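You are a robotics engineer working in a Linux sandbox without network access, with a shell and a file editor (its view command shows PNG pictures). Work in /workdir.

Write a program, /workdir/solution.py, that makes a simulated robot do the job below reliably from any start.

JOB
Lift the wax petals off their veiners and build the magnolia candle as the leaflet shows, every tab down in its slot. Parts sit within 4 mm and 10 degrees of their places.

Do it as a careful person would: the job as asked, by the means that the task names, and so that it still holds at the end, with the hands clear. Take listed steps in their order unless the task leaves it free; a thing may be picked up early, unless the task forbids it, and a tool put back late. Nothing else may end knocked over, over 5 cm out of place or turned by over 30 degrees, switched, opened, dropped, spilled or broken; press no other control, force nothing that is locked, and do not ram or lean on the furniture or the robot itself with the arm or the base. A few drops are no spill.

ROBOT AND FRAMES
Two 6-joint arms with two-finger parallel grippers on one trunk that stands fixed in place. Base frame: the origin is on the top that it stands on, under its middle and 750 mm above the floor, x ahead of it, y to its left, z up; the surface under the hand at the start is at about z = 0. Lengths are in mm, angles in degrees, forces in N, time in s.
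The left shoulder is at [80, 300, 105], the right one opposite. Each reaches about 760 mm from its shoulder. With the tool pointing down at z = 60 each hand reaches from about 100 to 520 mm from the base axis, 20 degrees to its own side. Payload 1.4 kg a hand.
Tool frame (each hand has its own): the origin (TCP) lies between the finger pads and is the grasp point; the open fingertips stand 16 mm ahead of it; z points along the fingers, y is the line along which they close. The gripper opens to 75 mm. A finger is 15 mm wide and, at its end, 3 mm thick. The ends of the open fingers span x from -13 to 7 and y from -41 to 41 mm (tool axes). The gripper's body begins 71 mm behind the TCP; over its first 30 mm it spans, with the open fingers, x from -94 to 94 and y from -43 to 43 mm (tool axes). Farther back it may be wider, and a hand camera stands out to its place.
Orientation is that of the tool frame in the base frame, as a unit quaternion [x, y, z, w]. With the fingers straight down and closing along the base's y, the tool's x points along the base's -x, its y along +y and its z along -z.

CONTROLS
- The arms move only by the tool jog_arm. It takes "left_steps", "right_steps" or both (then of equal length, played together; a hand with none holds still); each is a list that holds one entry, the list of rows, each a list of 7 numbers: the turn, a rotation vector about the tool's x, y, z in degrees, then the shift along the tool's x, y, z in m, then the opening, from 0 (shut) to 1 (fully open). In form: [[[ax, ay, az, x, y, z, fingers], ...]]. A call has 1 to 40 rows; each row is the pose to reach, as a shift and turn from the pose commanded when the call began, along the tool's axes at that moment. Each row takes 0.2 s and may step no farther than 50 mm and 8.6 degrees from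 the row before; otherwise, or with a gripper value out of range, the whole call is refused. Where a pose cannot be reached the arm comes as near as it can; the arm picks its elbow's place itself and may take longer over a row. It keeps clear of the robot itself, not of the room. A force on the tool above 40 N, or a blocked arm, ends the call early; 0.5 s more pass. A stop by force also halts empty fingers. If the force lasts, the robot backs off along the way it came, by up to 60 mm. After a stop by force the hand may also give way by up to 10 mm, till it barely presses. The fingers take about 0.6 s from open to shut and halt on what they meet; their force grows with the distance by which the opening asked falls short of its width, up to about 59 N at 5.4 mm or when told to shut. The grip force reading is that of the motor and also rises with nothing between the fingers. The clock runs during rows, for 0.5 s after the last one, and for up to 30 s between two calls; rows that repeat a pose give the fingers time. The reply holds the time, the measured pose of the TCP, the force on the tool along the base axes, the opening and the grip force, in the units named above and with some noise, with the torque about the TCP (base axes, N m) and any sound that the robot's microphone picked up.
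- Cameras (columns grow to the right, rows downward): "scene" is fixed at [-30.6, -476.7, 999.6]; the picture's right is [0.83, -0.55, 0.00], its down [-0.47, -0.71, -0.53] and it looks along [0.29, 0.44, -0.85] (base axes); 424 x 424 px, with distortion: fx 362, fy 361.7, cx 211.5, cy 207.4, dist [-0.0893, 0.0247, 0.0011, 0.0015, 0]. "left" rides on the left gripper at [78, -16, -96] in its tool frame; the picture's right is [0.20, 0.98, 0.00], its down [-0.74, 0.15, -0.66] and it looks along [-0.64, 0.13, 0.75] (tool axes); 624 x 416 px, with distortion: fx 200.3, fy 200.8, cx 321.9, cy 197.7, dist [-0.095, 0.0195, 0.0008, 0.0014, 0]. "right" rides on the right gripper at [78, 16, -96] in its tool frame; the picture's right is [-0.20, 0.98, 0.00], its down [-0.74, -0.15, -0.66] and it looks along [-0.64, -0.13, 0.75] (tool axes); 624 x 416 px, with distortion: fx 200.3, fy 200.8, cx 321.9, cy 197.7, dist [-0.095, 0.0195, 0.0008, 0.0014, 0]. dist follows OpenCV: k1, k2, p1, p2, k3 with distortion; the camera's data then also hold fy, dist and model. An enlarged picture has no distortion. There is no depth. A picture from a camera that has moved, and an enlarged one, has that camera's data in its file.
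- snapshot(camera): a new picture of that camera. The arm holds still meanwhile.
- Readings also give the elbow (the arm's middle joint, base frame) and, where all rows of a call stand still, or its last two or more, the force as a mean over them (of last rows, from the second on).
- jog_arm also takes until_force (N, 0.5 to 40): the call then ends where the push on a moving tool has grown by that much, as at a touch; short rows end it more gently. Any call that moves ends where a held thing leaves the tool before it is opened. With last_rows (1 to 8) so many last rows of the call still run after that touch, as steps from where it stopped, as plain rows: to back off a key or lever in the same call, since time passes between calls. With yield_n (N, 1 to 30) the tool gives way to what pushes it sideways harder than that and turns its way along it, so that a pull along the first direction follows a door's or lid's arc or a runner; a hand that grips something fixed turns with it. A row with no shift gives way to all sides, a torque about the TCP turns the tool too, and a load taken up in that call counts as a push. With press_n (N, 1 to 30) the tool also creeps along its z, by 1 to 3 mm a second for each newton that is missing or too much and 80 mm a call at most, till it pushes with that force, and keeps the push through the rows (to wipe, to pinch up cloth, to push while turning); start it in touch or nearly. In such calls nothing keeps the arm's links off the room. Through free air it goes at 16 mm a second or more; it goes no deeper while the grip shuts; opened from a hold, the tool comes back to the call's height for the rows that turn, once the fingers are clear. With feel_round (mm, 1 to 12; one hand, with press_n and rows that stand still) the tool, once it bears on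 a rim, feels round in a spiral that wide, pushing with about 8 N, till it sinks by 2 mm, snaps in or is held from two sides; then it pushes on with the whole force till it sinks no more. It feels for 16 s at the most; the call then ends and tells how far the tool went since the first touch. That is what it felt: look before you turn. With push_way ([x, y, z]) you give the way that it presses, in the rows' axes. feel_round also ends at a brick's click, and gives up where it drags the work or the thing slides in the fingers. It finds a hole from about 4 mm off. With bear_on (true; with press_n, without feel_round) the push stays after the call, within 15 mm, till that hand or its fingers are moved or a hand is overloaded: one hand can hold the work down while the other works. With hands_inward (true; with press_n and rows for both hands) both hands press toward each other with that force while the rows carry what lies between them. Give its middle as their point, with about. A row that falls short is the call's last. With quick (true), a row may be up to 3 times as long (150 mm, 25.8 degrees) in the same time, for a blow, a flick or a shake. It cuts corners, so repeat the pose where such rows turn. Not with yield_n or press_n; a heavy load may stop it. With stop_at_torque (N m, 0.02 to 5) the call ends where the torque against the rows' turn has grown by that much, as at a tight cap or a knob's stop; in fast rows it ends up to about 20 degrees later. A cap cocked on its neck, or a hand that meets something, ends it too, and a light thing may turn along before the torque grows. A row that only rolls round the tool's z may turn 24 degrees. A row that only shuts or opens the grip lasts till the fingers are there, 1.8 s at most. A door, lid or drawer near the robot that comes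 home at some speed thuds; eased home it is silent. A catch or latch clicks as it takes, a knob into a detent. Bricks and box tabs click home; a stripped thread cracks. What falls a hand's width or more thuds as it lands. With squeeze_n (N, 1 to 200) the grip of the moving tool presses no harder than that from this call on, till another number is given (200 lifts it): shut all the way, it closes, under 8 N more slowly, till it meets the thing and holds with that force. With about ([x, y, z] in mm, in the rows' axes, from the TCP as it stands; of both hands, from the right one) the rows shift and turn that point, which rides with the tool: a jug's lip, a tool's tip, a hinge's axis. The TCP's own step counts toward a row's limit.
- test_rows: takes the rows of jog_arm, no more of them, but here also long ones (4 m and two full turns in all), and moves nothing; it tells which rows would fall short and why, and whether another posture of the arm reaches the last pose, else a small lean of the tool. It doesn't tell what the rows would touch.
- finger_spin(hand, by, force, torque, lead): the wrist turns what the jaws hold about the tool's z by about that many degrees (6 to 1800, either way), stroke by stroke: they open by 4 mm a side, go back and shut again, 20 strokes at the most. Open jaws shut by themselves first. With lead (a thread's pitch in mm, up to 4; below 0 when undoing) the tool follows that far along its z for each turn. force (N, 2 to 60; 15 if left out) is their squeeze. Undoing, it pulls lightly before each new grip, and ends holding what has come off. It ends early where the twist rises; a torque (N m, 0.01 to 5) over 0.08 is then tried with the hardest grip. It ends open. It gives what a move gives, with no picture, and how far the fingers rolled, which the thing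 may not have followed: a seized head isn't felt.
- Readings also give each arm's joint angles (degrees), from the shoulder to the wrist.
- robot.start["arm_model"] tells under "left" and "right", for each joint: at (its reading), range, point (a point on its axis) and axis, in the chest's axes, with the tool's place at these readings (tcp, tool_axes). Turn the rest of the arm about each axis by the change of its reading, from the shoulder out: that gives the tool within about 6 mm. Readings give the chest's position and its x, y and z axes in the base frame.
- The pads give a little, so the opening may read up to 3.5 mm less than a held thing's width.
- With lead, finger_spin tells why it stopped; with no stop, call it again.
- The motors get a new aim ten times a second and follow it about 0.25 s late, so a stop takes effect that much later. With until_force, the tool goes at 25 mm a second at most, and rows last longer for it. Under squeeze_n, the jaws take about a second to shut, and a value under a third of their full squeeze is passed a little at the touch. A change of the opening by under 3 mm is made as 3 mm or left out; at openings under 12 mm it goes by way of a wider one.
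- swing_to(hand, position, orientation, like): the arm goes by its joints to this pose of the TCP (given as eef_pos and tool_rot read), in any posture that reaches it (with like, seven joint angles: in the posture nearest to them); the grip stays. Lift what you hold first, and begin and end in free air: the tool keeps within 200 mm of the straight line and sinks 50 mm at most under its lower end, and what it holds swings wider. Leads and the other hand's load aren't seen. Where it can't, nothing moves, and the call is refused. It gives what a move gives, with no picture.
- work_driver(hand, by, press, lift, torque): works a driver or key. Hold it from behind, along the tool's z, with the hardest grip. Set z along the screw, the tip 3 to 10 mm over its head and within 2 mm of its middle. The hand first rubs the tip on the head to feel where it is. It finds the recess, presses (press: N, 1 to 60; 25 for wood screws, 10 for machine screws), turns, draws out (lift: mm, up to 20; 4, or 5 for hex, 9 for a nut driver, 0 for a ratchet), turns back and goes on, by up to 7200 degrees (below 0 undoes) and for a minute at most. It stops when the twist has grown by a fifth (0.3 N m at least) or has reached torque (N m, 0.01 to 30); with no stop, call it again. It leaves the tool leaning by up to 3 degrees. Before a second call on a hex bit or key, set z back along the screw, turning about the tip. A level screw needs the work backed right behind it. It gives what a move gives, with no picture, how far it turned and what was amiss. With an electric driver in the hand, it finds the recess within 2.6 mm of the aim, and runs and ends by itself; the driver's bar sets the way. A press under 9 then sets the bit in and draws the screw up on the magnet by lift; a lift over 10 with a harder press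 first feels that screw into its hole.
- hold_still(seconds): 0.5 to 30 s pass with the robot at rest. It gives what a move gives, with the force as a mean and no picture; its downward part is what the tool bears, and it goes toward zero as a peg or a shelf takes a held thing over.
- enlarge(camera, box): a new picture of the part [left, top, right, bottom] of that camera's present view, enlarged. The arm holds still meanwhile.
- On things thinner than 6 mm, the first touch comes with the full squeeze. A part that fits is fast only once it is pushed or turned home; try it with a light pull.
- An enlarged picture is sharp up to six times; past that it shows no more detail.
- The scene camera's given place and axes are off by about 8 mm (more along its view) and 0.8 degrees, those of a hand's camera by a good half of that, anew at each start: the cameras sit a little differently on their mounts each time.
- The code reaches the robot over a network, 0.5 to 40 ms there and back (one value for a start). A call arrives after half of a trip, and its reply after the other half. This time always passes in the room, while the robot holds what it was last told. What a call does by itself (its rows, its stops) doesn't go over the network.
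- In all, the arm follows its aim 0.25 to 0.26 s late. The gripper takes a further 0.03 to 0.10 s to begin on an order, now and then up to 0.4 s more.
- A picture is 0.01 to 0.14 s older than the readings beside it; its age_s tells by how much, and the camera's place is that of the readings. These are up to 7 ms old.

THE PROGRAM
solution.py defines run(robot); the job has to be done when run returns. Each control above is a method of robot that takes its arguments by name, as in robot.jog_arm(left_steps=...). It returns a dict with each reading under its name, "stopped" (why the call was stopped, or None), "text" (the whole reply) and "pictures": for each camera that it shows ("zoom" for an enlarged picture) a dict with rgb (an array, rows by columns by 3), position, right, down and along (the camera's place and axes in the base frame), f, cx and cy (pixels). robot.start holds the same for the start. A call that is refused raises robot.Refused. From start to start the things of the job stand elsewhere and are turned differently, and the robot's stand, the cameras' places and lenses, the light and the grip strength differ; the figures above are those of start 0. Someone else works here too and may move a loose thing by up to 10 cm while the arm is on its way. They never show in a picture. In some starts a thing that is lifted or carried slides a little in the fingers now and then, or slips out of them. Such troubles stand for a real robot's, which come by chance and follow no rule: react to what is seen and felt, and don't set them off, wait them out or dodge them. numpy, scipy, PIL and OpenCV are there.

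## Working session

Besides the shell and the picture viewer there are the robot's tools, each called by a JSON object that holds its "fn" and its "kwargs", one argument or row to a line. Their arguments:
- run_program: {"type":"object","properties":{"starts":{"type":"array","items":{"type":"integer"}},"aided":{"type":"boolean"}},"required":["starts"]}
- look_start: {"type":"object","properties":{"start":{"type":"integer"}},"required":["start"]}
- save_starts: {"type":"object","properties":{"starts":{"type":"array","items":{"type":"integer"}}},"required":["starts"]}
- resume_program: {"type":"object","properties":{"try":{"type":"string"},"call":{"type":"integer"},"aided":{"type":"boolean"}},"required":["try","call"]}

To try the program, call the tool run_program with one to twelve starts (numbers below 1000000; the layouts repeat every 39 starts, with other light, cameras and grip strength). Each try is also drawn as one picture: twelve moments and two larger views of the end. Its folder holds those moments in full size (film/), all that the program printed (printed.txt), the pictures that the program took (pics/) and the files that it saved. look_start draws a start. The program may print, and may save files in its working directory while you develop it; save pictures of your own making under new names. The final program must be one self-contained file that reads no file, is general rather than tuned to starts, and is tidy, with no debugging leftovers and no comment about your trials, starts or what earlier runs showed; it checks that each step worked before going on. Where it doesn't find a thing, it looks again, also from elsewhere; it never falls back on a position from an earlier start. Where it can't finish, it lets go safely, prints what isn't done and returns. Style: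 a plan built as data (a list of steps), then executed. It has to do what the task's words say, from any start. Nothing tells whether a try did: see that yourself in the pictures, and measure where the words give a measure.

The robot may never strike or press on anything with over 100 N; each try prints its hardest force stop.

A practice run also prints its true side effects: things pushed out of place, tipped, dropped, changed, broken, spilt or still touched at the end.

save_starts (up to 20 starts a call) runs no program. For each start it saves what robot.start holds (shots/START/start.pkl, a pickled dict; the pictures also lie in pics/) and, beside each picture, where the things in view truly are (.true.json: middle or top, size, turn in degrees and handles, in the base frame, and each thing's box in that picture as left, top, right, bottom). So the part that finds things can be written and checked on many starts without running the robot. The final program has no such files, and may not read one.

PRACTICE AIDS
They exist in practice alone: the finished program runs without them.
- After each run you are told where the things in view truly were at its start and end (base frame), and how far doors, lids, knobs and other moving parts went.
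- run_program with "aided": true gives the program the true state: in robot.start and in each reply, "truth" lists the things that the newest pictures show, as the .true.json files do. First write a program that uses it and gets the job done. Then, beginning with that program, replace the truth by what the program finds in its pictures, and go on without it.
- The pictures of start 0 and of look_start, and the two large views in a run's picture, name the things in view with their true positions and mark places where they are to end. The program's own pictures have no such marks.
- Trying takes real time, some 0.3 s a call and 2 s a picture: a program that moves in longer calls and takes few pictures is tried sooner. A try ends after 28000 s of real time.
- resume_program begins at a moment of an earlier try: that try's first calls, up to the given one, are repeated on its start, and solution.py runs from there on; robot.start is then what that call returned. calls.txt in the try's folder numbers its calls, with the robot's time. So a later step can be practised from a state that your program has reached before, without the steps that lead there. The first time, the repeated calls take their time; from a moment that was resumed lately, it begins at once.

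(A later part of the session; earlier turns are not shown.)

```bash
cd /workdir && cat parts/h_workshop*
```

```text
# ---------------------------------------------------------------- knowing the workplace

FOLDED = np.array([0, -25, 100, 84, 0, 0.0])
GOOD_FIT = {WHITE: 0.58, PINK: 0.58, HEART: 0.45}
FINGER_SIGHTINGS = {1: 30, 3: 55, 5: FULL_OPENING}     # the opening to show after so many sightings of the base
BASE_TIERS = ((64, 14), (42, 28), (26, 36))


@dataclass(eq=False)
class Part:
    kind: Kind
    estimate: Estimate          # in the robot's frame while loose, in the flower base's once in a slot
    slot: int = None
    inspected: bool = False

    @property
    def middle(self):
        return apply(self.estimate.pose, self.kind.middle)


class Workplace:
    """What is known of the table, and the ways to learn more. One arm works while the other is folded away."""

    def __init__(self, robot):
        self.arms = [Arm(robot, name) for name in SIDES]
        self.arm, self.room, self.base = self.arms[0], Room(), None
        self.parts, self.sightings, self.overviews, self.blanks = [], [], [], []
        self.searches = self.inspections = 0
        self.parking = {arm: FOLDED for arm in self.arms}
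        self.held = self.grip = None        # the part in hand, and its pose in the tool frame

    def loose(self, kind=None):
        return [part for part in self.parts if part.slot is None and kind in (None, part.kind)]

    def seated(self, kind=None):
        return [part for part in self.parts if part.slot is not None and kind in (None, part.kind)]

    def missing(self, kind):
        return len(SLOTS[kind]) - sum(part.kind is kind for part in self.parts)

    def placed(self, part):
        return part.estimate.pose if part.slot is None else self.base @ part.estimate.pose

    def bodies(self, but=None):
        return [(part.kind.mesh, self.placed(part)) for part in self.parts if part is not but]

    def in_hand(self):
        return [(self.held.kind.mesh, self.arm.tool() @ self.grip.pose)] if self.held else []

    def load(self):
        return apply(self.grip.pose, self.held.kind.mesh.vertices[::3]) if self.held else None

    def obstacles(self, arm, without=(), finished=False):
        """The map for one arm, leaving out some parts, or with the flower as it will be once it is finished."""
        heights = self.room.heights()
        for kind in SLOTS if finished else ():
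            for slot in range(len(SLOTS[kind])):
                stamp(heights, kind, self.base @ standing(kind, slot))
        for radius, height in BASE_TIERS if self.base is not None else ():
            tier = disc(self.base[:3, 3], radius)
            heights[tier] = np.maximum(heights[tier], height)
        for part in self.parts:
            if part not in without:
                stamp(heights, part.kind, self.placed(part))
        other, = (a for a in self.arms if a is not arm)
        elbow, wrist, tool = chain(other.side, self.parking[other])
        for point, radius in ((elbow, 75), (wrist, 75), (tool[:3, 3], 70)):
            heights[disc(point, radius)] = TALL
        return Obstacles(arm, heights)

    def travel(self, q):
        arm = self.arm
        route = self.obstacles(arm).route(q, max(arm.opening, arm.width), self.load()) if margin(q) > 0 else None
        if route is None:
            raise Setback(f"there is no free way for the {arm.name} arm")
        arm.follow(route)

    def reachable(self, arm, tools, opening):
        """Whether there is a free way to the first of these tool poses, and the robot would go on through the rest."""
        q = arm.solve(np.array(tools))
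        route = self.obstacles(arm).route(q[0], opening, self.load()) if margin(q).min() > 0 else None
        if route is None or body_room(arm.side, q, opening).min() > 30:
            return route is not None
        self.use(arm)
        if not self.held and arm.opening != opening:
            arm.set_fingers(opening)
        return arm.can_follow(route + list(q[1:]))

    def park(self):
        """Folds the working arm, as far to its own side as there is room."""
        arm, obstacles = self.arm, self.obstacles(self.arm)
        postures = FOLDED + np.outer([0, 20, 40], [arm.side, 0, 0, 0, 0, 0])
        free = np.minimum.accumulate(obstacles.in_transit(postures, FULL_OPENING)) > 30
        self.parking[arm] = postures[max(free.sum() - 1, 0)]
        if abs(arm.q - self.parking[arm]).max() > 3:
            self.travel(self.parking[arm])

    def use(self, arm):
        if arm is not self.arm:
            self.park()
            self.arm = arm
            arm.synchronise()       # a stop of the other arm changes this one's commanded pose too

    def fold_arms(self):
        for arm in self.arms:
            arm.synchronise()
            wide_view(arm)
            arm.follow(self.obstacles(arm).lifted(arm.q, 70) + [FOLDED])

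    def view(self, target, distances, aside=(0, 0), arms=None):
        """Brings a hand's camera over the target, or that far aside of it, as nearly as can be."""
        options = []
        for arm in [self.arm] if self.held else arms or self.arms:
            q, eyes = self.obstacles(arm).viewpoints(target, distances, FULL_OPENING, self.load())
            cost = angle_between(eyes - target, np.r_[aside, distances[0]]) / 4 + abs(q - arm.q).max(1) / 100
            cost += 1.5 * (arm is not self.arm) + np.maximum(abs(q[:, 0]) - 60, 0) / 20
            options += [(cost[k], arm, q[k]) for k in np.argsort(cost)[:3]]
        for _, arm, q in sorted(options, key=lambda option: option[0]):
            try:
                self.use(arm)
                arm.opening = 0 if self.held else FULL_OPENING
                return self.travel(q)
            except Setback:
                continue
        raise Setback("no camera can be brought over that place")

    def sight_base(self, expected):
        """Looks for the base from here, first where it is expected; says whether it was seen."""
        arm = self.arm
        for spots in (lambda: expected, lambda: lime_spots(wide_view(arm))[:3]):
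            for spot in spots():
                picture = close_view(arm, spot, 80)
                fit = find_base(picture, spot)
                if fit.score > 0.58 and angle_between(fit.pose[:3, 2], UP) < 14 and abs(fit.pose[2, 3]) < 50:
                    self.sightings.append(Sighting(picture, fit, True))
                    self.base = calibrate(self.arms, self.sightings, fit.pose if self.base is None else self.base)
                    return True
        return False

    def locate_base(self):
        for x, y in itertools.product((320, 230, 400), (80, -80, 240, -240)):
            self.view(np.array([x, y, 0.0]), (330, 400), arms=[self.arms[y < 0]])
            if self.sight_base([]):
                return self.arms.sort(key=lambda arm: -arm.side * self.base[1, 3])
        raise Setback("the flower base is nowhere to be seen")

    def calibrate_arm(self, which):
        """Shows the base to one arm's camera from postures as unlike as can be, and the fingers too."""
        arm, middle = self.arms[which], apply(self.base, BASE_MIDDLE)
        self.use(arm)
        q, eyes = self.obstacles(arm).viewpoints(middle, (170, 230, 300, 400), FULL_OPENING)
        usable = (angle_between(eyes - middle, UP) < 50) & (abs(q[:, 0]) < 88)
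        q, appeal = q[usable], -norm(eyes - middle)[usable] / 6
        novelty, seen = -norm(q[:, 3:] - [60, 0, 0]), 0
        for attempt in range(14):
            posture = q[(novelty + appeal).argmax()]
            unlike = norm((q - posture) * [2, 1.5, 1.5, 1.5, 1, 0.4])
            novelty = np.minimum(novelty, unlike) if attempt else unlike
            try:
                self.travel(posture)
            except Setback:
                continue
            if self.sight_base([apply(self.base, BASE_MIDDLE)]):
                seen += 1
                if seen in FINGER_SIGHTINGS:
                    self.sight_fingers(FINGER_SIGHTINGS[seen])
            if seen == 8:
                break
        if seen < 4:
            raise Setback(f"the {arm.name} arm has seen too little of the flower base")
        self.room = Room()
        for picture in self.overviews:
            self.room.carve(picture, bare_table(picture))

    def sight_fingers(self, opening):
        arm = self.arm
        arm.set_fingers(opening)
        picture = close_view(arm, apply(arm.tool(), [0, 0, -5]), 50)
        fit = find_fingers(picture)
        if fit.score > 0.5:
            self.sightings.append(Sighting(picture, fit, False))
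            self.base = calibrate(self.arms, self.sightings, self.base)
        self.overviews.append(wide_view(arm))
        arm.opening = FULL_OPENING

    def survey(self, which):
        """Maps one arm's half of the table, working outward from the base."""
        arm, (x, y) = self.arms[which], self.base[:2, 3]
        self.room.seen[disc((x, y), 72)] = 0
        for row, across in enumerate(a for a in np.arange(-400, 401, 160) * arm.side if (y + a) * arm.side > -50):
            for along in (-140, 120)[::(-1) ** row]:
                self.scan(np.array([x + along, y + across, 0]), arms=[arm])

    def search(self, kind):
        """Looks the table over again, from other places each time, until no part of this kind is missing."""
        self.blanks, self.searches = [], self.searches + 1
        aside = rot("z", 137 * self.searches)[:2, 0] * 70
        targets = list(self.base[:3, 3] + grid([-150, 0, 130], np.arange(-480, 481, 160), [0]))
        while targets and self.missing(kind):
            here = self.arm.tool()[:3, 3]
            self.scan(targets.pop(int(norm(np.array(targets) - here).argmin())), aside)

    def scan(self, target, aside=(0, 0), arms=None):
        """Maps what shows round a target, and looks closely at each patch of colour that isn't accounted for."""
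        try:
            self.view(target, (280, 340), aside, arms)
        except Setback:
            return
        picture = wide_view(self.arm)
        self.room.carve(picture, bare_table(picture))
        eye, spots = picture.camera[:3, 3], colour_spots(picture)
        for kind, place in sorted(spots, key=lambda spot: list(SLOTS).index(spot[0])):
            kinds = [k for k in {kind, WHITE if kind is PINK else kind} if self.missing(k)]
            alike = [(kind.mesh, self.placed(part)) for part in self.parts if part.kind is kind]
            known = picture.lookup(cover_of(picture, alike), place) < 1000
            tried = sum(norm(blank - place) < 25 for blank in self.blanks)
            on_table = (self.room.seen[disc(place, 60)] == 0).mean() > 0.15
            if kinds and on_table and not known and tried < 2 and angle_between(eye - place, UP) < 42:
                if not self.identify(kinds, place):
                    self.blanks.append(place)

    def fits_near(self, kind, place, pictures, others):
        """The best fit of a part on the table there and, close to the flower, of one that has fallen on it."""
        floors = (0, 18, 36) if norm(place[:2] - self.base[:2, 3]) < 100 else (0,)
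        return [find_part(kind, place, pictures, others, floor) for floor in floors]

    def identify(self, kinds, place):
        picture = close_view(self.arm, place, 60)
        self.room.carve(picture, bare_table(picture))
        fits = [Part(kind, fit) for kind in kinds for fit in self.fits_near(kind, place, [picture], self.bodies())]
        part = max(fits, key=lambda part: part.estimate.score)
        apart = all(norm(apply(self.placed(p), p.kind.middle) - part.middle) > 16 for p in self.parts)
        if part.estimate.score > GOOD_FIT[part.kind] and part.middle[2] < 75 and apart:
            self.parts.append(part)
            self.room.seen = np.minimum(self.room.seen, room_under(part.kind, part.estimate.pose))
            return True
        return False

    def measure(self, part, degrees, mm, least):
        """Fits a loose part anew from here, allowing for that much error. Where it was, it may be partly hidden."""
        kind, prior = part.kind, part.estimate.loosened(degrees, mm, part.kind.middle)
        picture = close_view(self.arm, apply(prior.pose, kind.mesh.vertices), 14)
        fit = track(picture, kind.whole, prior, cover_of(picture, self.bodies(part)), search_steps(mm))
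        as_expected = norm(apply(fit.pose, kind.middle) - part.middle) < 2 + mm
        if fit.score < (least if as_expected else GOOD_FIT[kind] - 0.1):
            raise Setback(f"the {kind.name} isn't where it was")
        part.estimate = fit

    def inspect(self, part, twice):
        """Looks down on a loose part, for its pose and the room round it; forgets it if it isn't there."""
        kind, place, others, pictures = part.kind, part.middle, self.bodies(part), []
        for aside in ((0, 0), rot("z", 137 * self.inspections)[:2, 0] * 110):
            self.view(place, (170, 220, 290), aside)
            pictures.insert(0, close_view(self.arm, place, 75))
            self.room.carve(pictures[0], bare_table(pictures[0]))
            covers = [cover_of(picture, others) for picture in pictures]
            fits = [refit(kind, part.estimate.loosened(3, 3, kind.middle), pictures, covers, search_steps(3)),
                    *self.fits_near(kind, place, pictures, others)]
            part.estimate = max(fits, key=lambda fit: fit.score)
            if part.estimate.score < 0.3 or part.estimate.score > GOOD_FIT[kind] + 0.1 and not twice:
                break
        self.inspections += 1
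        if part.estimate.score < GOOD_FIT[kind] - 0.08:
            self.parts.remove(part)
            return self.scan(place)
        self.room.seen = np.minimum(self.room.seen, room_under(kind, part.estimate.pose))
        part.inspected = True


def search_steps(mm):
    """Reaches for tracking something that may be about that far from where it is expected."""
    return (6, 5, 4, 2.5, 1.5, 0.8, 0.6, 0.6) if mm > 2 else (3, 2.5, 1.5, 0.8, 0.6, 0.6)
```

```bash
cd /workdir && cat parts/i_building*
```

```text
# ---------------------------------------------------------------- handling the parts

SQUEEZE = 12.0
HOVER = 28.0
FLOWER_SHADOW = 215.0       # how far from its middle the finished flower can get in the hand's way
TOOL = np.eye(4)


def seating_error(kind, slot, T):
    """How far a part at T on the base stands above its seat, and lies off it in mm and in degrees."""
    error = inv(standing(kind, slot)) @ T
    turn = angle_between(error[:3, 2], UP) if kind is HEART else np.degrees(norm(to_twist(error)[:3]))
    foot, middle = (apply(error, point) - point for point in (kind.foot, kind.middle))
    return foot[2], norm(middle), turn


def sits_well(part):
    height, shift, turn = seating_error(part.kind, part.slot, part.estimate.pose)
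    return part.estimate.score > 0.3 and height < 2 and shift < 3.5 and turn < 7


def grasping_pose(kind, T, grasp, height=0.0):
    """The tool that far short of its grasp on a part at T, its fingertips clear of the table."""
    floor = min(apply(T, kind.mesh.vertices)[:, 2].min(), 3)
    tool = raised(T @ grasp.pose, above_table(T @ grasp.pose, grasp, floor))
    return tool @ pose(at=-height * UP) if grasp.endwise else raised(tool, height)


@dataclass(eq=False)
class Reach:
    """A way to take a part or, with a stroke, to push it along the table."""
    cost: float
    part: Part
    arm: Arm
    grasp: Grasp
    stroke: np.ndarray = None


class Chooser(Workplace):
    """Decides which part to take next, and how."""

    def __init__(self, robot):
        super().__init__(robot)
        self.planner = None
        self.failures = []      # (the part's place, arm, tool pose) of each reach that came to nothing

    def taken(self, kind):
        return frozenset(part.slot for part in self.seated(kind))

    def resting_places(self, kind):
        """Poses in which a part could be set down, on open table within reach."""
        heights = self.obstacles(self.arm).heights
        heights[disc(self.base[:3, 3], 90)] = TALL
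        room = open_room(heights)
        spots, appeal = [], np.minimum(room, 70) - norm(CELL_CENTRES - self.base[:2, 3]) / 10
        appeal[(room < 48) | (CELL_CENTRES[..., 0] < 130)] = -np.inf
        while len(spots) < 12 and appeal.max() > -np.inf:
            spots.append(np.r_[CELL_CENTRES.reshape(-1, 2)[appeal.argmax()], 0])
            appeal[disc(spots[-1], 70)] = -np.inf
        R = np.concatenate([rot("z", np.arange(0, 360, 30 if tilt else 360)) @ rot("y", tilt) for tilt in kind.rest_tilts])
        return np.concatenate([resting(kind, R, spot) for spot in spots])

    def replan(self, kind):
        self.planner = Planner(kind, self.base, self.resting_places(kind),
                               {arm: self.obstacles(arm, finished=True) for arm in self.arms},
                               {arm: self.obstacles(arm, self.seated()) for arm in self.arms})

    def failures_at(self, part):
        place = apply(self.placed(part), part.kind.middle)
        return [(arm, tool) for spot, arm, tool in self.failures if norm(spot - place) < 25]

    def on_flower(self, part):
        return part.slot is None and norm(part.middle[:2] - self.base[:2, 3]) < 75 and part.middle[2] > 16

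    def rating(self, reach):
        """A reach's cost: more for a change of arms and for likeness to those that failed, less if it frees the flower."""
        tool = self.placed(reach.part) @ reach.grasp.pose
        cost = reach.cost + 0.3 * (reach.arm is not self.arm) - 8 * self.on_flower(reach.part)
        for arm, failed in self.failures_at(reach.part):
            change = inv(failed) @ tool
            same_spot = norm(apply(change, FINGER_TIP * UP) - FINGER_TIP * UP) < 12 and abs(change[1, 1]) > 0.9
            same_posture = arm is reach.arm and np.trace(change[:3, :3]) > 2.8
            cost += 0.3 + 1.5 * same_spot + 1.5 * same_posture
        return cost

    def grasp_costs(self, part, poses, finished=False):
        """By arm, grasp and pose: the cost of that grasp on the part, were it at that pose, and the turn that gives it."""
        maps = [self.obstacles(arm, [part], finished) for arm in self.arms]
        table = np.array([[table_cost(m, part.kind, poses, grasp) for grasp in GRASPS[part.kind]] for m in maps])
        return table[:, :, 0], table[:, :, 1].astype(int)

    def hemmed_in(self, part):
        """Whether a loose part would be hard to take once the flower stands."""
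        if norm(part.middle - self.base[:3, 3]) > FLOWER_SHADOW:
            return False
        own = [[grasp.cost] for grasp in GRASPS[part.kind]]
        now, later = ((self.grasp_costs(part, part.estimate.pose[None], finished)[0] + own).min()
                      for finished in (False, True))
        return later > max(1.5, min(now + 0.7, 20))

    def drawings(self, kind):
        """Ways to take a part out of its slot, if one sits badly or is better stood in another."""
        planner, taken = self.planner, self.taken(kind)
        cost, slot, costs = planner.restanding(taken)
        for part in self.seated(kind):
            if not sits_well(part):
                cost, slot = -np.inf, part.slot
                costs = planner.work[taken - {slot}][..., slot] + planner.taking
        if not cost < planner.adding(taken) - 0.01:
            return []
        part = next(part for part in self.seated(kind) if part.slot == slot)
        return [Reach(costs[a, g], part, arm,
                      grasp.turned(SPINS[kind][slot_cost(planner.flower_maps[arm], kind, self.base, grasp)[1][slot]]))
                for a, arm in enumerate(self.arms) for g, grasp in enumerate(GRASPS[kind])]

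    def takings(self, part, onward):
        costs, spins = (table[..., 0] for table in self.grasp_costs(part, part.estimate.pose[None]))
        return [Reach(costs[a, g] + onward[a, g], part, arm, grasp.turned(SPINS[part.kind][spins[a, g]]))
                for a, arm in enumerate(self.arms) for g, grasp in enumerate(GRASPS[part.kind])]

    def pushings(self, part, onward):
        """Ways to push a part to where it is easier to take, or at least has more room."""
        T, reaches = part.estimate.pose, []
        afterwards = (self.grasp_costs(part, pose(at=SHOVES) @ T)[0] + onward[..., None]).min((0, 1))
        for arm in self.arms:
            obstacles = self.obstacles(arm, [part])
            costs, starts, strokes = pushes(obstacles, part.kind, T)
            costs += PUSHING.cost + np.minimum(afterwards, onward.min() + 12)
            costs += np.maximum(60 - open_room(obstacles.heights)[cells(part.middle + SHOVES)], 0) / 25
            reaches += [Reach(cost, part, arm, PUSHING.turned(inv(T) @ start), stroke)
                        for cost, start, stroke in zip(costs, starts, strokes)]
        return reaches

    def choose(self, kind, parts):
        """The cheapest reach, for one of these loose parts or for a seated one, to which there is a free way."""
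        self.replan(kind)
        onward = self.planner.taking + np.minimum(self.planner.values(self.taken(kind))[0], 400)
        reaches = [] if any(map(self.on_flower, parts)) else self.drawings(kind)
        if not reaches:
            reaches = [reach for part in parts for reach in self.takings(part, onward)]
            if any(map(self.on_flower, parts)) or min(map(self.rating, reaches), default=0) > onward.min() + PUSHING.cost:
                reaches += [reach for part in parts for reach in self.pushings(part, onward)]
        for reach in sorted((reach for reach in reaches if reach.cost < np.inf), key=self.rating)[:25]:
            tools = [grasping_pose(kind, self.placed(reach.part), reach.grasp, height) for height in (HOVER, 0)]
            tools += [] if reach.stroke is None else [pose(at=reach.stroke) @ tools[-1]]
            if self.reachable(reach.arm, tools, reach.grasp.opening):
                return reach
        for part in parts:
            part.inspected = False
        raise Setback(f"no {kind.name} can be taken")


class Builder(Chooser):
    """Takes parts, carries them and seats them."""

    def __init__(self, robot):
        super().__init__(robot)
        self.grasp = None                   # the one meant for the part in hand
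        self.flower = self.target = None    # the base as the hand sees it, and the seat aimed at on it
        self.missed = []                    # places that the part in hand didn't get to
        self.base_in_doubt = self.flower_in_doubt = False

    def take_stock(self, kind):
        """Makes sure that every part of a kind is found, and that the loose ones have been looked at closely."""
        if self.flower_in_doubt and self.seated():
            self.review(self.seated())
        self.flower_in_doubt = False
        for _ in range(3):
            if self.missing(kind):
                self.search(kind)
            for part in [part for part in self.loose(kind) if not part.inspected]:
                self.inspect(part, twice=bool(self.failures_at(part)))
            for part in list(filter(self.on_flower, self.loose(kind))):
                self.assign_slot(part)
            if not self.missing(kind) and all(part.inspected for part in self.loose(kind)):
                return

    def assign_slot(self, part):
        """Takes a part that was found on the flower for seated, if its tab is in a free slot."""
        kind, T = part.kind, inv(self.base) @ part.estimate.pose
        for slot in set(range(len(SLOTS[kind]))) - self.taken(kind):
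            height, shift, turn = seating_error(kind, slot, T)
            if height < 9 and shift < 12 and turn < 15:
                part.slot, part.estimate.pose, part.inspected = slot, T, False
                return self.review([part])

    def fetch(self, kind, parts):
        """Takes a part in hand, or only pushes one to where it can be taken."""
        reach = self.choose(kind, parts)
        part, T = reach.part, self.placed(reach.part)
        self.failures.append((apply(T, kind.middle), reach.arm, T @ reach.grasp.pose))
        self.use(reach.arm)
        if part.slot is not None:
            self.draw_out(part, reach.grasp)
        elif reach.stroke is None:
            self.approach(part, reach.grasp)
            self.close_on(part, reach.grasp, part.estimate.pose)
        else:
            self.approach(part, reach.grasp)
            return self.push(part, reach.stroke)
        self.failures.pop()

    def approach(self, part, grasp):
        """Lowers the open fingers to their place at a loose part, measuring it anew on the way."""
        arm = self.arm
        tool = lambda height: grasping_pose(part.kind, part.estimate.pose, grasp, height)
        part.inspected = False
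        arm.set_fingers(grasp.opening)
        self.travel(arm.solve(tool(HOVER)))
        self.measure(part, 2, 3, 0.28)
        arm.move(TOOL, tool(9))
        arm.expect(TOOL, tool(9), 8)
        arm.settle(TOOL, tool(9), [3, 3, 3, 2, 2, 3], tries=2)
        self.measure(part, 0.4, 0.9, 0.1)
        arm.move(TOOL, tool(0))
        arm.expect(TOOL, tool(0), 8)
        arm.settle(TOOL, tool(0), [2, 2, 2, 1.2, 1.2, 0.7], tries=4)
        arm.expect(TOOL, tool(0), 3.5)

    def push(self, part, stroke):
        arm = self.arm
        path = pose(at=np.outer([0.25, 0.5, 0.75, 1, 1 - 5 / norm(stroke)], stroke)) @ arm.tool()
        for tool in path:
            arm.move(TOOL, tool, pace=4)
            arm.expect(TOOL, tool, 8)
        part.estimate.pose = pose(at=stroke - 10 * unit(stroke)) @ part.estimate.pose
        self.rise(pace=7)

    def draw_out(self, part, grasp):
        arm = self.arm
        self.flower = guess(self.base, 1, 2.5, BASE_MIDDLE)
        arm.set_fingers(grasp.width + 7)
        self.travel(arm.solve(raised(self.placed(part) @ grasp.pose, HOVER)))
        for height in (12, 4, 0):
            self.see_flower(apply(self.flower.pose @ part.estimate.pose, part.kind.mesh.vertices))
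            goal = raised(self.flower.pose @ part.estimate.pose @ grasp.pose, height)
            arm.move(TOOL, goal)
            arm.settle(TOOL, goal, [1.5, 1.5, 1.5, 0.7, 0.7, 1])
        self.close_on(part, grasp, self.flower.pose @ part.estimate.pose)

    def close_on(self, part, grasp, T):
        """Shuts the fingers on a part at T, lifts it and measures how it is held."""
        arm = self.arm
        self.grasp, self.grip = grasp, guess(inv(arm.tool()) @ T, 2, 1.5, part.kind.middle)
        arm.set_fingers(0, squeeze_n=SQUEEZE)
        if self.slipped() or not -5 < arm.width - grasp.width < (3 if grasp.for_slots else 7):
            raise Setback(f"the fingers missed the {part.kind.name}")
        self.parts.remove(part)
        self.held, self.missed = part, []
        arm.follow(self.obstacles(arm).lifted(arm.q, HOVER, self.load()), pace=7)
        self.see_held(close_view(arm, apply(arm.tool(), self.load()), 14), part.kind.mesh, 6, self.bodies())

    def slipped(self):
        return self.arm.width < 0.45 * self.grasp.width

    def see_held(self, picture, mesh, degrees, others):
        """Measures the held part, which should have moved between the pads by no more than about that much."""
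        arm, kind = self.arm, self.held.kind
        if self.slipped():
            raise Setback(f"the {kind.name} has slipped from the fingers")
        cover, best = cover_for(kind, picture, others), None
        for swing, slack in [(0, degrees)] + [(swing, 10) for swing in (0, -14, 14, -28, 28, -45, 45)]:
            prior = Estimate(pose(rot("y", swing), [0, 0, 10]) @ pose(at=[0, 0, -10]) @ self.grip.pose, self.grip.cov)
            prior = prior.loosened([slack / 2, slack, slack / 2], slack / 3, inv(prior.pose)[:3, 3])
            fit = track(picture, [(mesh, TOOL)], Estimate(arm.tool() @ prior.pose, prior.cov), cover, search_steps(slack))
            best = fit if best is None or fit.score > max(best.score + 0.12, 0.45) else best
            if best.score > 0.6:
                break
        if best.score < 0.3:
            raise Setback(f"the {kind.name} can't be made out between the fingers")
        self.grip = Estimate(inv(arm.tool()) @ best.pose, best.cov, best.score)

    def crowns(self, but=None):
        return [(part.kind.crown, self.flower.pose @ part.estimate.pose) for part in self.seated() if part is not but]

    def see_flower(self, also):
        """Measures the base by its own edges and by the parts in it, in a picture that also shows these points."""
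        arm, flower = self.arm, self.flower
        rim = apply(flower.pose, rot("z", np.arange(0, 360, 45))[:, :, 0] * 50 + BASE_MIDDLE)
        picture = close_view(arm, np.r_[rim, also], 8)
        others = [(part.kind.crown, flower.pose @ part.estimate.pose) for part in self.seated() if not sits_well(part)]
        fit = track(picture, self.flower_body(), flower.loosened(0.4, 1, BASE_MIDDLE),
                    cover_of(picture, others + self.in_hand()), search_steps(3 * (flower.score == 0)))
        if fit.score < 0.25:
            self.base_in_doubt = True
            raise Setback("the flower can't be made out")
        self.flower = fit
        self.shift_base(fit.pose, 0.1 * (fit.score > 0.4))
        return picture

    def flower_body(self):
        return BASE_BODY + [(part.kind.crown, part.estimate.pose) for part in self.seated() if sits_well(part)]

    def shift_base(self, T, share):
        """The base stands loose: takes it to have gone that share of the way along the table to T."""
        change = inv(self.base) @ T
        shift = apply(change, BASE_MIDDLE) * [1, 1, 0]
        self.base = self.base @ pose(rot("z", share * heading(change)), share * shift)

    def refind_base(self):
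        """Looks for the flower from above, as it may have been moved."""
        middle, body = apply(self.base, BASE_MIDDLE), self.flower_body()
        for aside in ((-40, 0), (0, 90), (0, -90)):
            self.view(middle, (240, 300), aside)
            for spot in [middle] + lime_spots(wide_view(self.arm))[:3]:
                picture = close_view(self.arm, spot, 110)
                cover = cover_of(picture, self.in_hand())
                starts = [guess(self.base, 1, 2.5, BASE_MIDDLE)]
                starts += [guess(T, 2, 3, BASE_MIDDLE) for T in find_base(picture, spot).pose @ FIFTHS]
                fit = max((track(picture, body, start, cover, search_steps(3)) for start in starts),
                          key=lambda fit: fit.score - abs(heading(inv(self.base) @ fit.pose)) / 2000)
                if fit.score > 0.45:
                    self.shift_base(fit.pose, 1)
                    return self.replan(self.planner.kind)

    def deliver(self, for_slots=True):
        """Takes the held part to the best place to which there is a free way: a slot, or the table."""
        arm, kind = self.arm, self.held.kind
        for_slots = for_slots and self.grasp.for_slots and len(self.missed) < 4
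        grasp = replace(self.grasp, pose=inv(self.grip.pose), width=arm.width, give=8, for_slots=for_slots)
        for slot, goal in self.planner.destinations(arm, grasp, self.taken(kind), self.missed):
            if self.reachable(arm, raised(goal @ grasp.pose, [HOVER, 1]), arm.width):
                self.missed.append(apply(goal, kind.middle))
                return self.set_down(goal, grasp) if slot is None else self.insert(slot, goal)
        raise Setback(f"there is nowhere to put the {kind.name} as it is held")

    def set_down(self, goal, grasp):
        arm, kind = self.arm, self.held.kind
        tool = raised(goal @ grasp.pose, max(1.0, above_table(goal @ grasp.pose, grasp)))
        self.travel(arm.solve(raised(goal @ grasp.pose, HOVER)))
        arm.move(TOOL, tool, pace=6)
        arm.settle(TOOL, tool, [3, 3, 3, 3, 3, 0.8], tries=3)
        self.let_go(grasp.opening, guess(goal, 8, 4, kind.middle), None)
        if grasp.endwise:
            arm.move(TOOL, tool @ WITHDRAWN, pace=4)
        self.rise(pace=7)

    def let_go(self, opening, estimate, slot):
        part, self.held = self.held, None
        part.estimate, part.slot = estimate, slot
        self.parts.append(part)
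        self.arm.set_fingers(opening)

    def rise(self, pace):
        arm = self.arm
        arm.follow(self.obstacles(arm).lifted(arm.q, HOVER, self.load()), pace)

    def foot(self):
        """The end of the held part's tab, in the tool frame."""
        return self.grip.pose @ pose(at=self.held.kind.foot)

    def over_mouth(self, height, outward=0.0):
        return self.flower.pose @ self.target @ pose(at=self.held.kind.foot + [outward, 0, SLOT_DEPTH + height])

    def height(self):
        """Of the tab's end over the slot's mouth."""
        return (inv(self.over_mouth(0)) @ self.arm.tool() @ self.foot())[2, 3]

    def look(self, mesh):
        picture = self.see_flower(apply(self.arm.tool(), self.load()))
        self.see_held(picture, mesh, 2, self.crowns())
        return picture

    def tab_shows(self, picture):
        """Whether the end of the held part's tab is in sight, as it can't be in a slot."""
        kind, T = self.held.kind, self.arm.tool() @ self.grip.pose
        end = apply(T, kind.foot + grid([0], [-3, 0, 3], [1, 2.5]))
        end = end[picture.lookup(cover_of(picture, self.crowns() + [(kind.crown, T)]), end) > 1000]
        return len(end) > 3 and picture.lookup(likeness(picture, kind), end).mean() > 0.5

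    def insert(self, slot, seat):
        """Lines the tab up over the slot by sight, enters it, pushes it to the bottom and lets go."""
        arm, part = self.arm, self.held
        self.flower, self.target = guess(self.base, 1, 2.5, BASE_MIDDLE), inv(self.planner.base) @ seat
        q = arm.solve(raised(self.base @ self.target @ inv(self.grip.pose), HOVER))
        self.travel(([q] + self.obstacles(arm).lifted(q, 40 * bool(self.seated()), self.load()))[-1])
        for height in (16, 4)[not self.seated():]:
            self.look(part.kind.mesh)
            arm.move(self.foot(), self.over_mouth(height))
        if not any(self.enter(outward) for outward in (0, 0.8, -0.8)):
            raise Setback(f"the {part.kind.name} didn't enter its slot")
        self.push_home()
        self.let_go(arm.width + 6, Estimate(inv(self.flower.pose) @ arm.tool() @ self.grip.pose, self.grip.cov), slot)
        self.rise(pace=7)
        if self.check_seated([part]):
            self.review([part])

    def enter(self, outward):
        """Lines the tab up and lowers it by the shoulder alone, which keeps it on course; says whether it went in."""
        arm, kind, tolerance = self.arm, self.held.kind, np.array([1.5, 1.5, 2, 0.45, 0.45, 1.2])
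        for attempt in range(5):
            self.look(kind.mesh)
            rate = arm.rates(self.foot())[3:, 1]
            start = pose(at=rate * np.clip(self.height(), 2.5, 5) / rate[2]) @ self.over_mouth(0, outward)
            if (abs(arm.miss(self.foot(), start)) <= tolerance * (1.3 + 0.2 * attempt)).all():
                break
            arm.settle(self.foot(), start, tolerance)
        arm.follow([arm.q - np.eye(6)[1] * (self.height() + 4) / rate[2]], pace=3, rest=1)
        self.look(kind.crown)
        if -2.8 < self.height() < -0.6:
            arm.move(self.foot(), self.over_mouth(-6), pace=3)
            self.look(kind.crown)
        if self.height() > -2.8:
            arm.move(self.foot(), self.over_mouth(4, outward), pace=4)
            return False
        return True

    def push_home(self):
        kind = self.held.kind
        for beyond, left in ((1, 1), (1.5, 1.2), (2.5, 1.8), (3.5, 2.5)):
            self.arm.move(self.foot(), self.over_mouth(-SLOT_DEPTH - beyond), pace=3)
            picture = self.look(kind.crown)
            if self.height() < left - SLOT_DEPTH:
                if self.tab_shows(picture):
                    raise Setback(f"the {kind.name} has gone down beside its slot")
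                return
        raise Setback(f"the {kind.name} won't go down in its slot")

    def check_seated(self, parts):
        """Measures how these parts stand on the base; returns those that aren't seen to sit well."""
        picture = self.see_flower(np.concatenate([apply(self.flower.pose @ part.estimate.pose, part.kind.mesh.vertices)
                                                  for part in parts]))
        for part in parts:
            kind, cover = part.kind, cover_of(picture, self.crowns(part))
            priors = [guess(self.flower.pose @ standing(kind, part.slot), 1.5, 0.7, kind.foot),
                      guess(self.flower.pose @ part.estimate.pose, 5, 2.5, kind.foot)]
            near, far = (track(picture, [(kind.crown, TOOL)], prior, cover, search_steps(3)) for prior in priors)
            fit = far if far.score > max(near.score + 0.12, 0.45) else near
            part.estimate = Estimate(inv(self.flower.pose) @ fit.pose, fit.cov, fit.score)
            if sits_well(part):
                part.estimate.pose = standing(kind, part.slot)
        return [part for part in parts if not sits_well(part)]

    def review(self, parts):
        """Looks at seated parts from several sides until each is seen to sit well; forgets those that are gone."""
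        best = {part: Estimate(part.estimate.pose, part.estimate.cov) for part in parts}
        for aside in ((-60, 0), (0, 90), (0, -90)):
            self.view(apply(self.base, BASE_MIDDLE), (200, 250, 300), aside)
            self.flower = guess(self.base, 1, 2.5, BASE_MIDDLE)
            parts = self.check_seated(parts)
            best = {part: max(best[part], part.estimate, key=lambda fit: fit.score) for part in parts}
            if not parts:
                return
        for part in parts:
            part.estimate = best[part]
            if part.estimate.score < 0.3:
                self.parts.remove(part)

    def seat(self, kind, count):
        """Moves parts of this kind until that many of them sit well in their slots."""
        for _ in range(8):
            if not self.held:
                if len(self.seated(kind)) >= count and all(map(sits_well, self.seated(kind))):
                    return
                self.take_stock(kind)
                self.fetch(kind, self.loose(kind))
            if self.held:
                self.deliver(for_slots=self.held.kind is kind)
        raise Setback(f"the {kind.name} is still not seated")

    def make_room(self, kind):
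        """Moves the parts of a kind that the flower would hem in out into the open, or the last white one to a slot."""
        for _ in range(8):
            if not self.held:
                self.take_stock(kind)
                parts = list(filter(self.hemmed_in, self.loose(kind)))
                if not parts:
                    return
                self.fetch(kind, parts)
            if self.held:
                self.deliver(for_slots=self.held.kind is WHITE and not any(map(self.hemmed_in, self.loose())))

    def check_layers(self, *kinds):
        """Looks the flower over, and seats anew what has come out of place."""
        if not self.held:
            self.review(self.seated())
        for kind in sorted(kinds, key=lambda kind: not (self.held and self.held.kind is kind)):
            self.seat(kind, len(SLOTS[kind]))

    def back_off(self):
        """After a setback: gives up a hold that has failed, and takes the hand up into free air."""
        arm, self.flower_in_doubt = self.arm, True
        if self.held:
            arm.set_fingers(0)
            self.held = None if self.slipped() else self.held
        if not self.held and arm.opening == 0:
            arm.set_fingers(self.grasp.opening)
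        self.rise(pace=10)
        if self.base_in_doubt:
            self.base_in_doubt = False
            self.refind_base()

    def clear_hands(self):
        if self.held:
            self.deliver(for_slots=False)
        self.park()


# ---------------------------------------------------------------- the plan

@dataclass
class Step:
    name: str
    action: object
    arguments: tuple = ()
    tries: int = 3
    needed: bool = True


def seating_steps(kind):
    total = len(SLOTS[kind])
    return [Step(f"seat {kind.name} {count} of {total}", Builder.seat, (kind, count), tries=16)
            for count in range(1, total + 1)]


PLAN = [
    Step("fold the arms out of the way", Builder.fold_arms),
    Step("find the flower base", Builder.locate_base),
    Step("calibrate the nearer arm", Builder.calibrate_arm, (0,)),
    Step("calibrate the farther arm", Builder.calibrate_arm, (1,)),
    Step("survey the farther arm's side", Builder.survey, (1,)),
    Step("survey the nearer arm's side", Builder.survey, (0,)),
    *(Step(f"move any {kind.name} out of the flower's way", Builder.make_room, (kind,), tries=5, needed=False)
      for kind in (PINK, HEART, WHITE)),
    *seating_steps(WHITE),
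    Step("check the white petals", Builder.check_layers, (WHITE,), tries=8),
    *seating_steps(HEART),
    *seating_steps(PINK),
    Step("check the whole flower", Builder.check_layers, (WHITE, HEART, PINK), tries=8),
    Step("take the hands clear", Builder.clear_hands),
]


def carry_out(builder, step):
    """Tries a step until it works; says whether it did."""
    for attempt in range(step.tries):
        try:
            if attempt:
                builder.back_off()
            step.action(builder, *step.arguments)
            return True
        except Setback as setback:
            print(f"{step.name}: {setback}")
    return False


def run(robot):
    builder = Builder(robot)
    for done, step in enumerate(PLAN):
        if carry_out(builder, step):
            continue
        carry_out(builder, Step("back off", Builder.back_off))
        if step.needed:
            carry_out(builder, PLAN[-1])
            print("Not done: " + "; ".join(step.name for step in PLAN[done:-1]))
            return
    print("The magnolia candle is built.")
```

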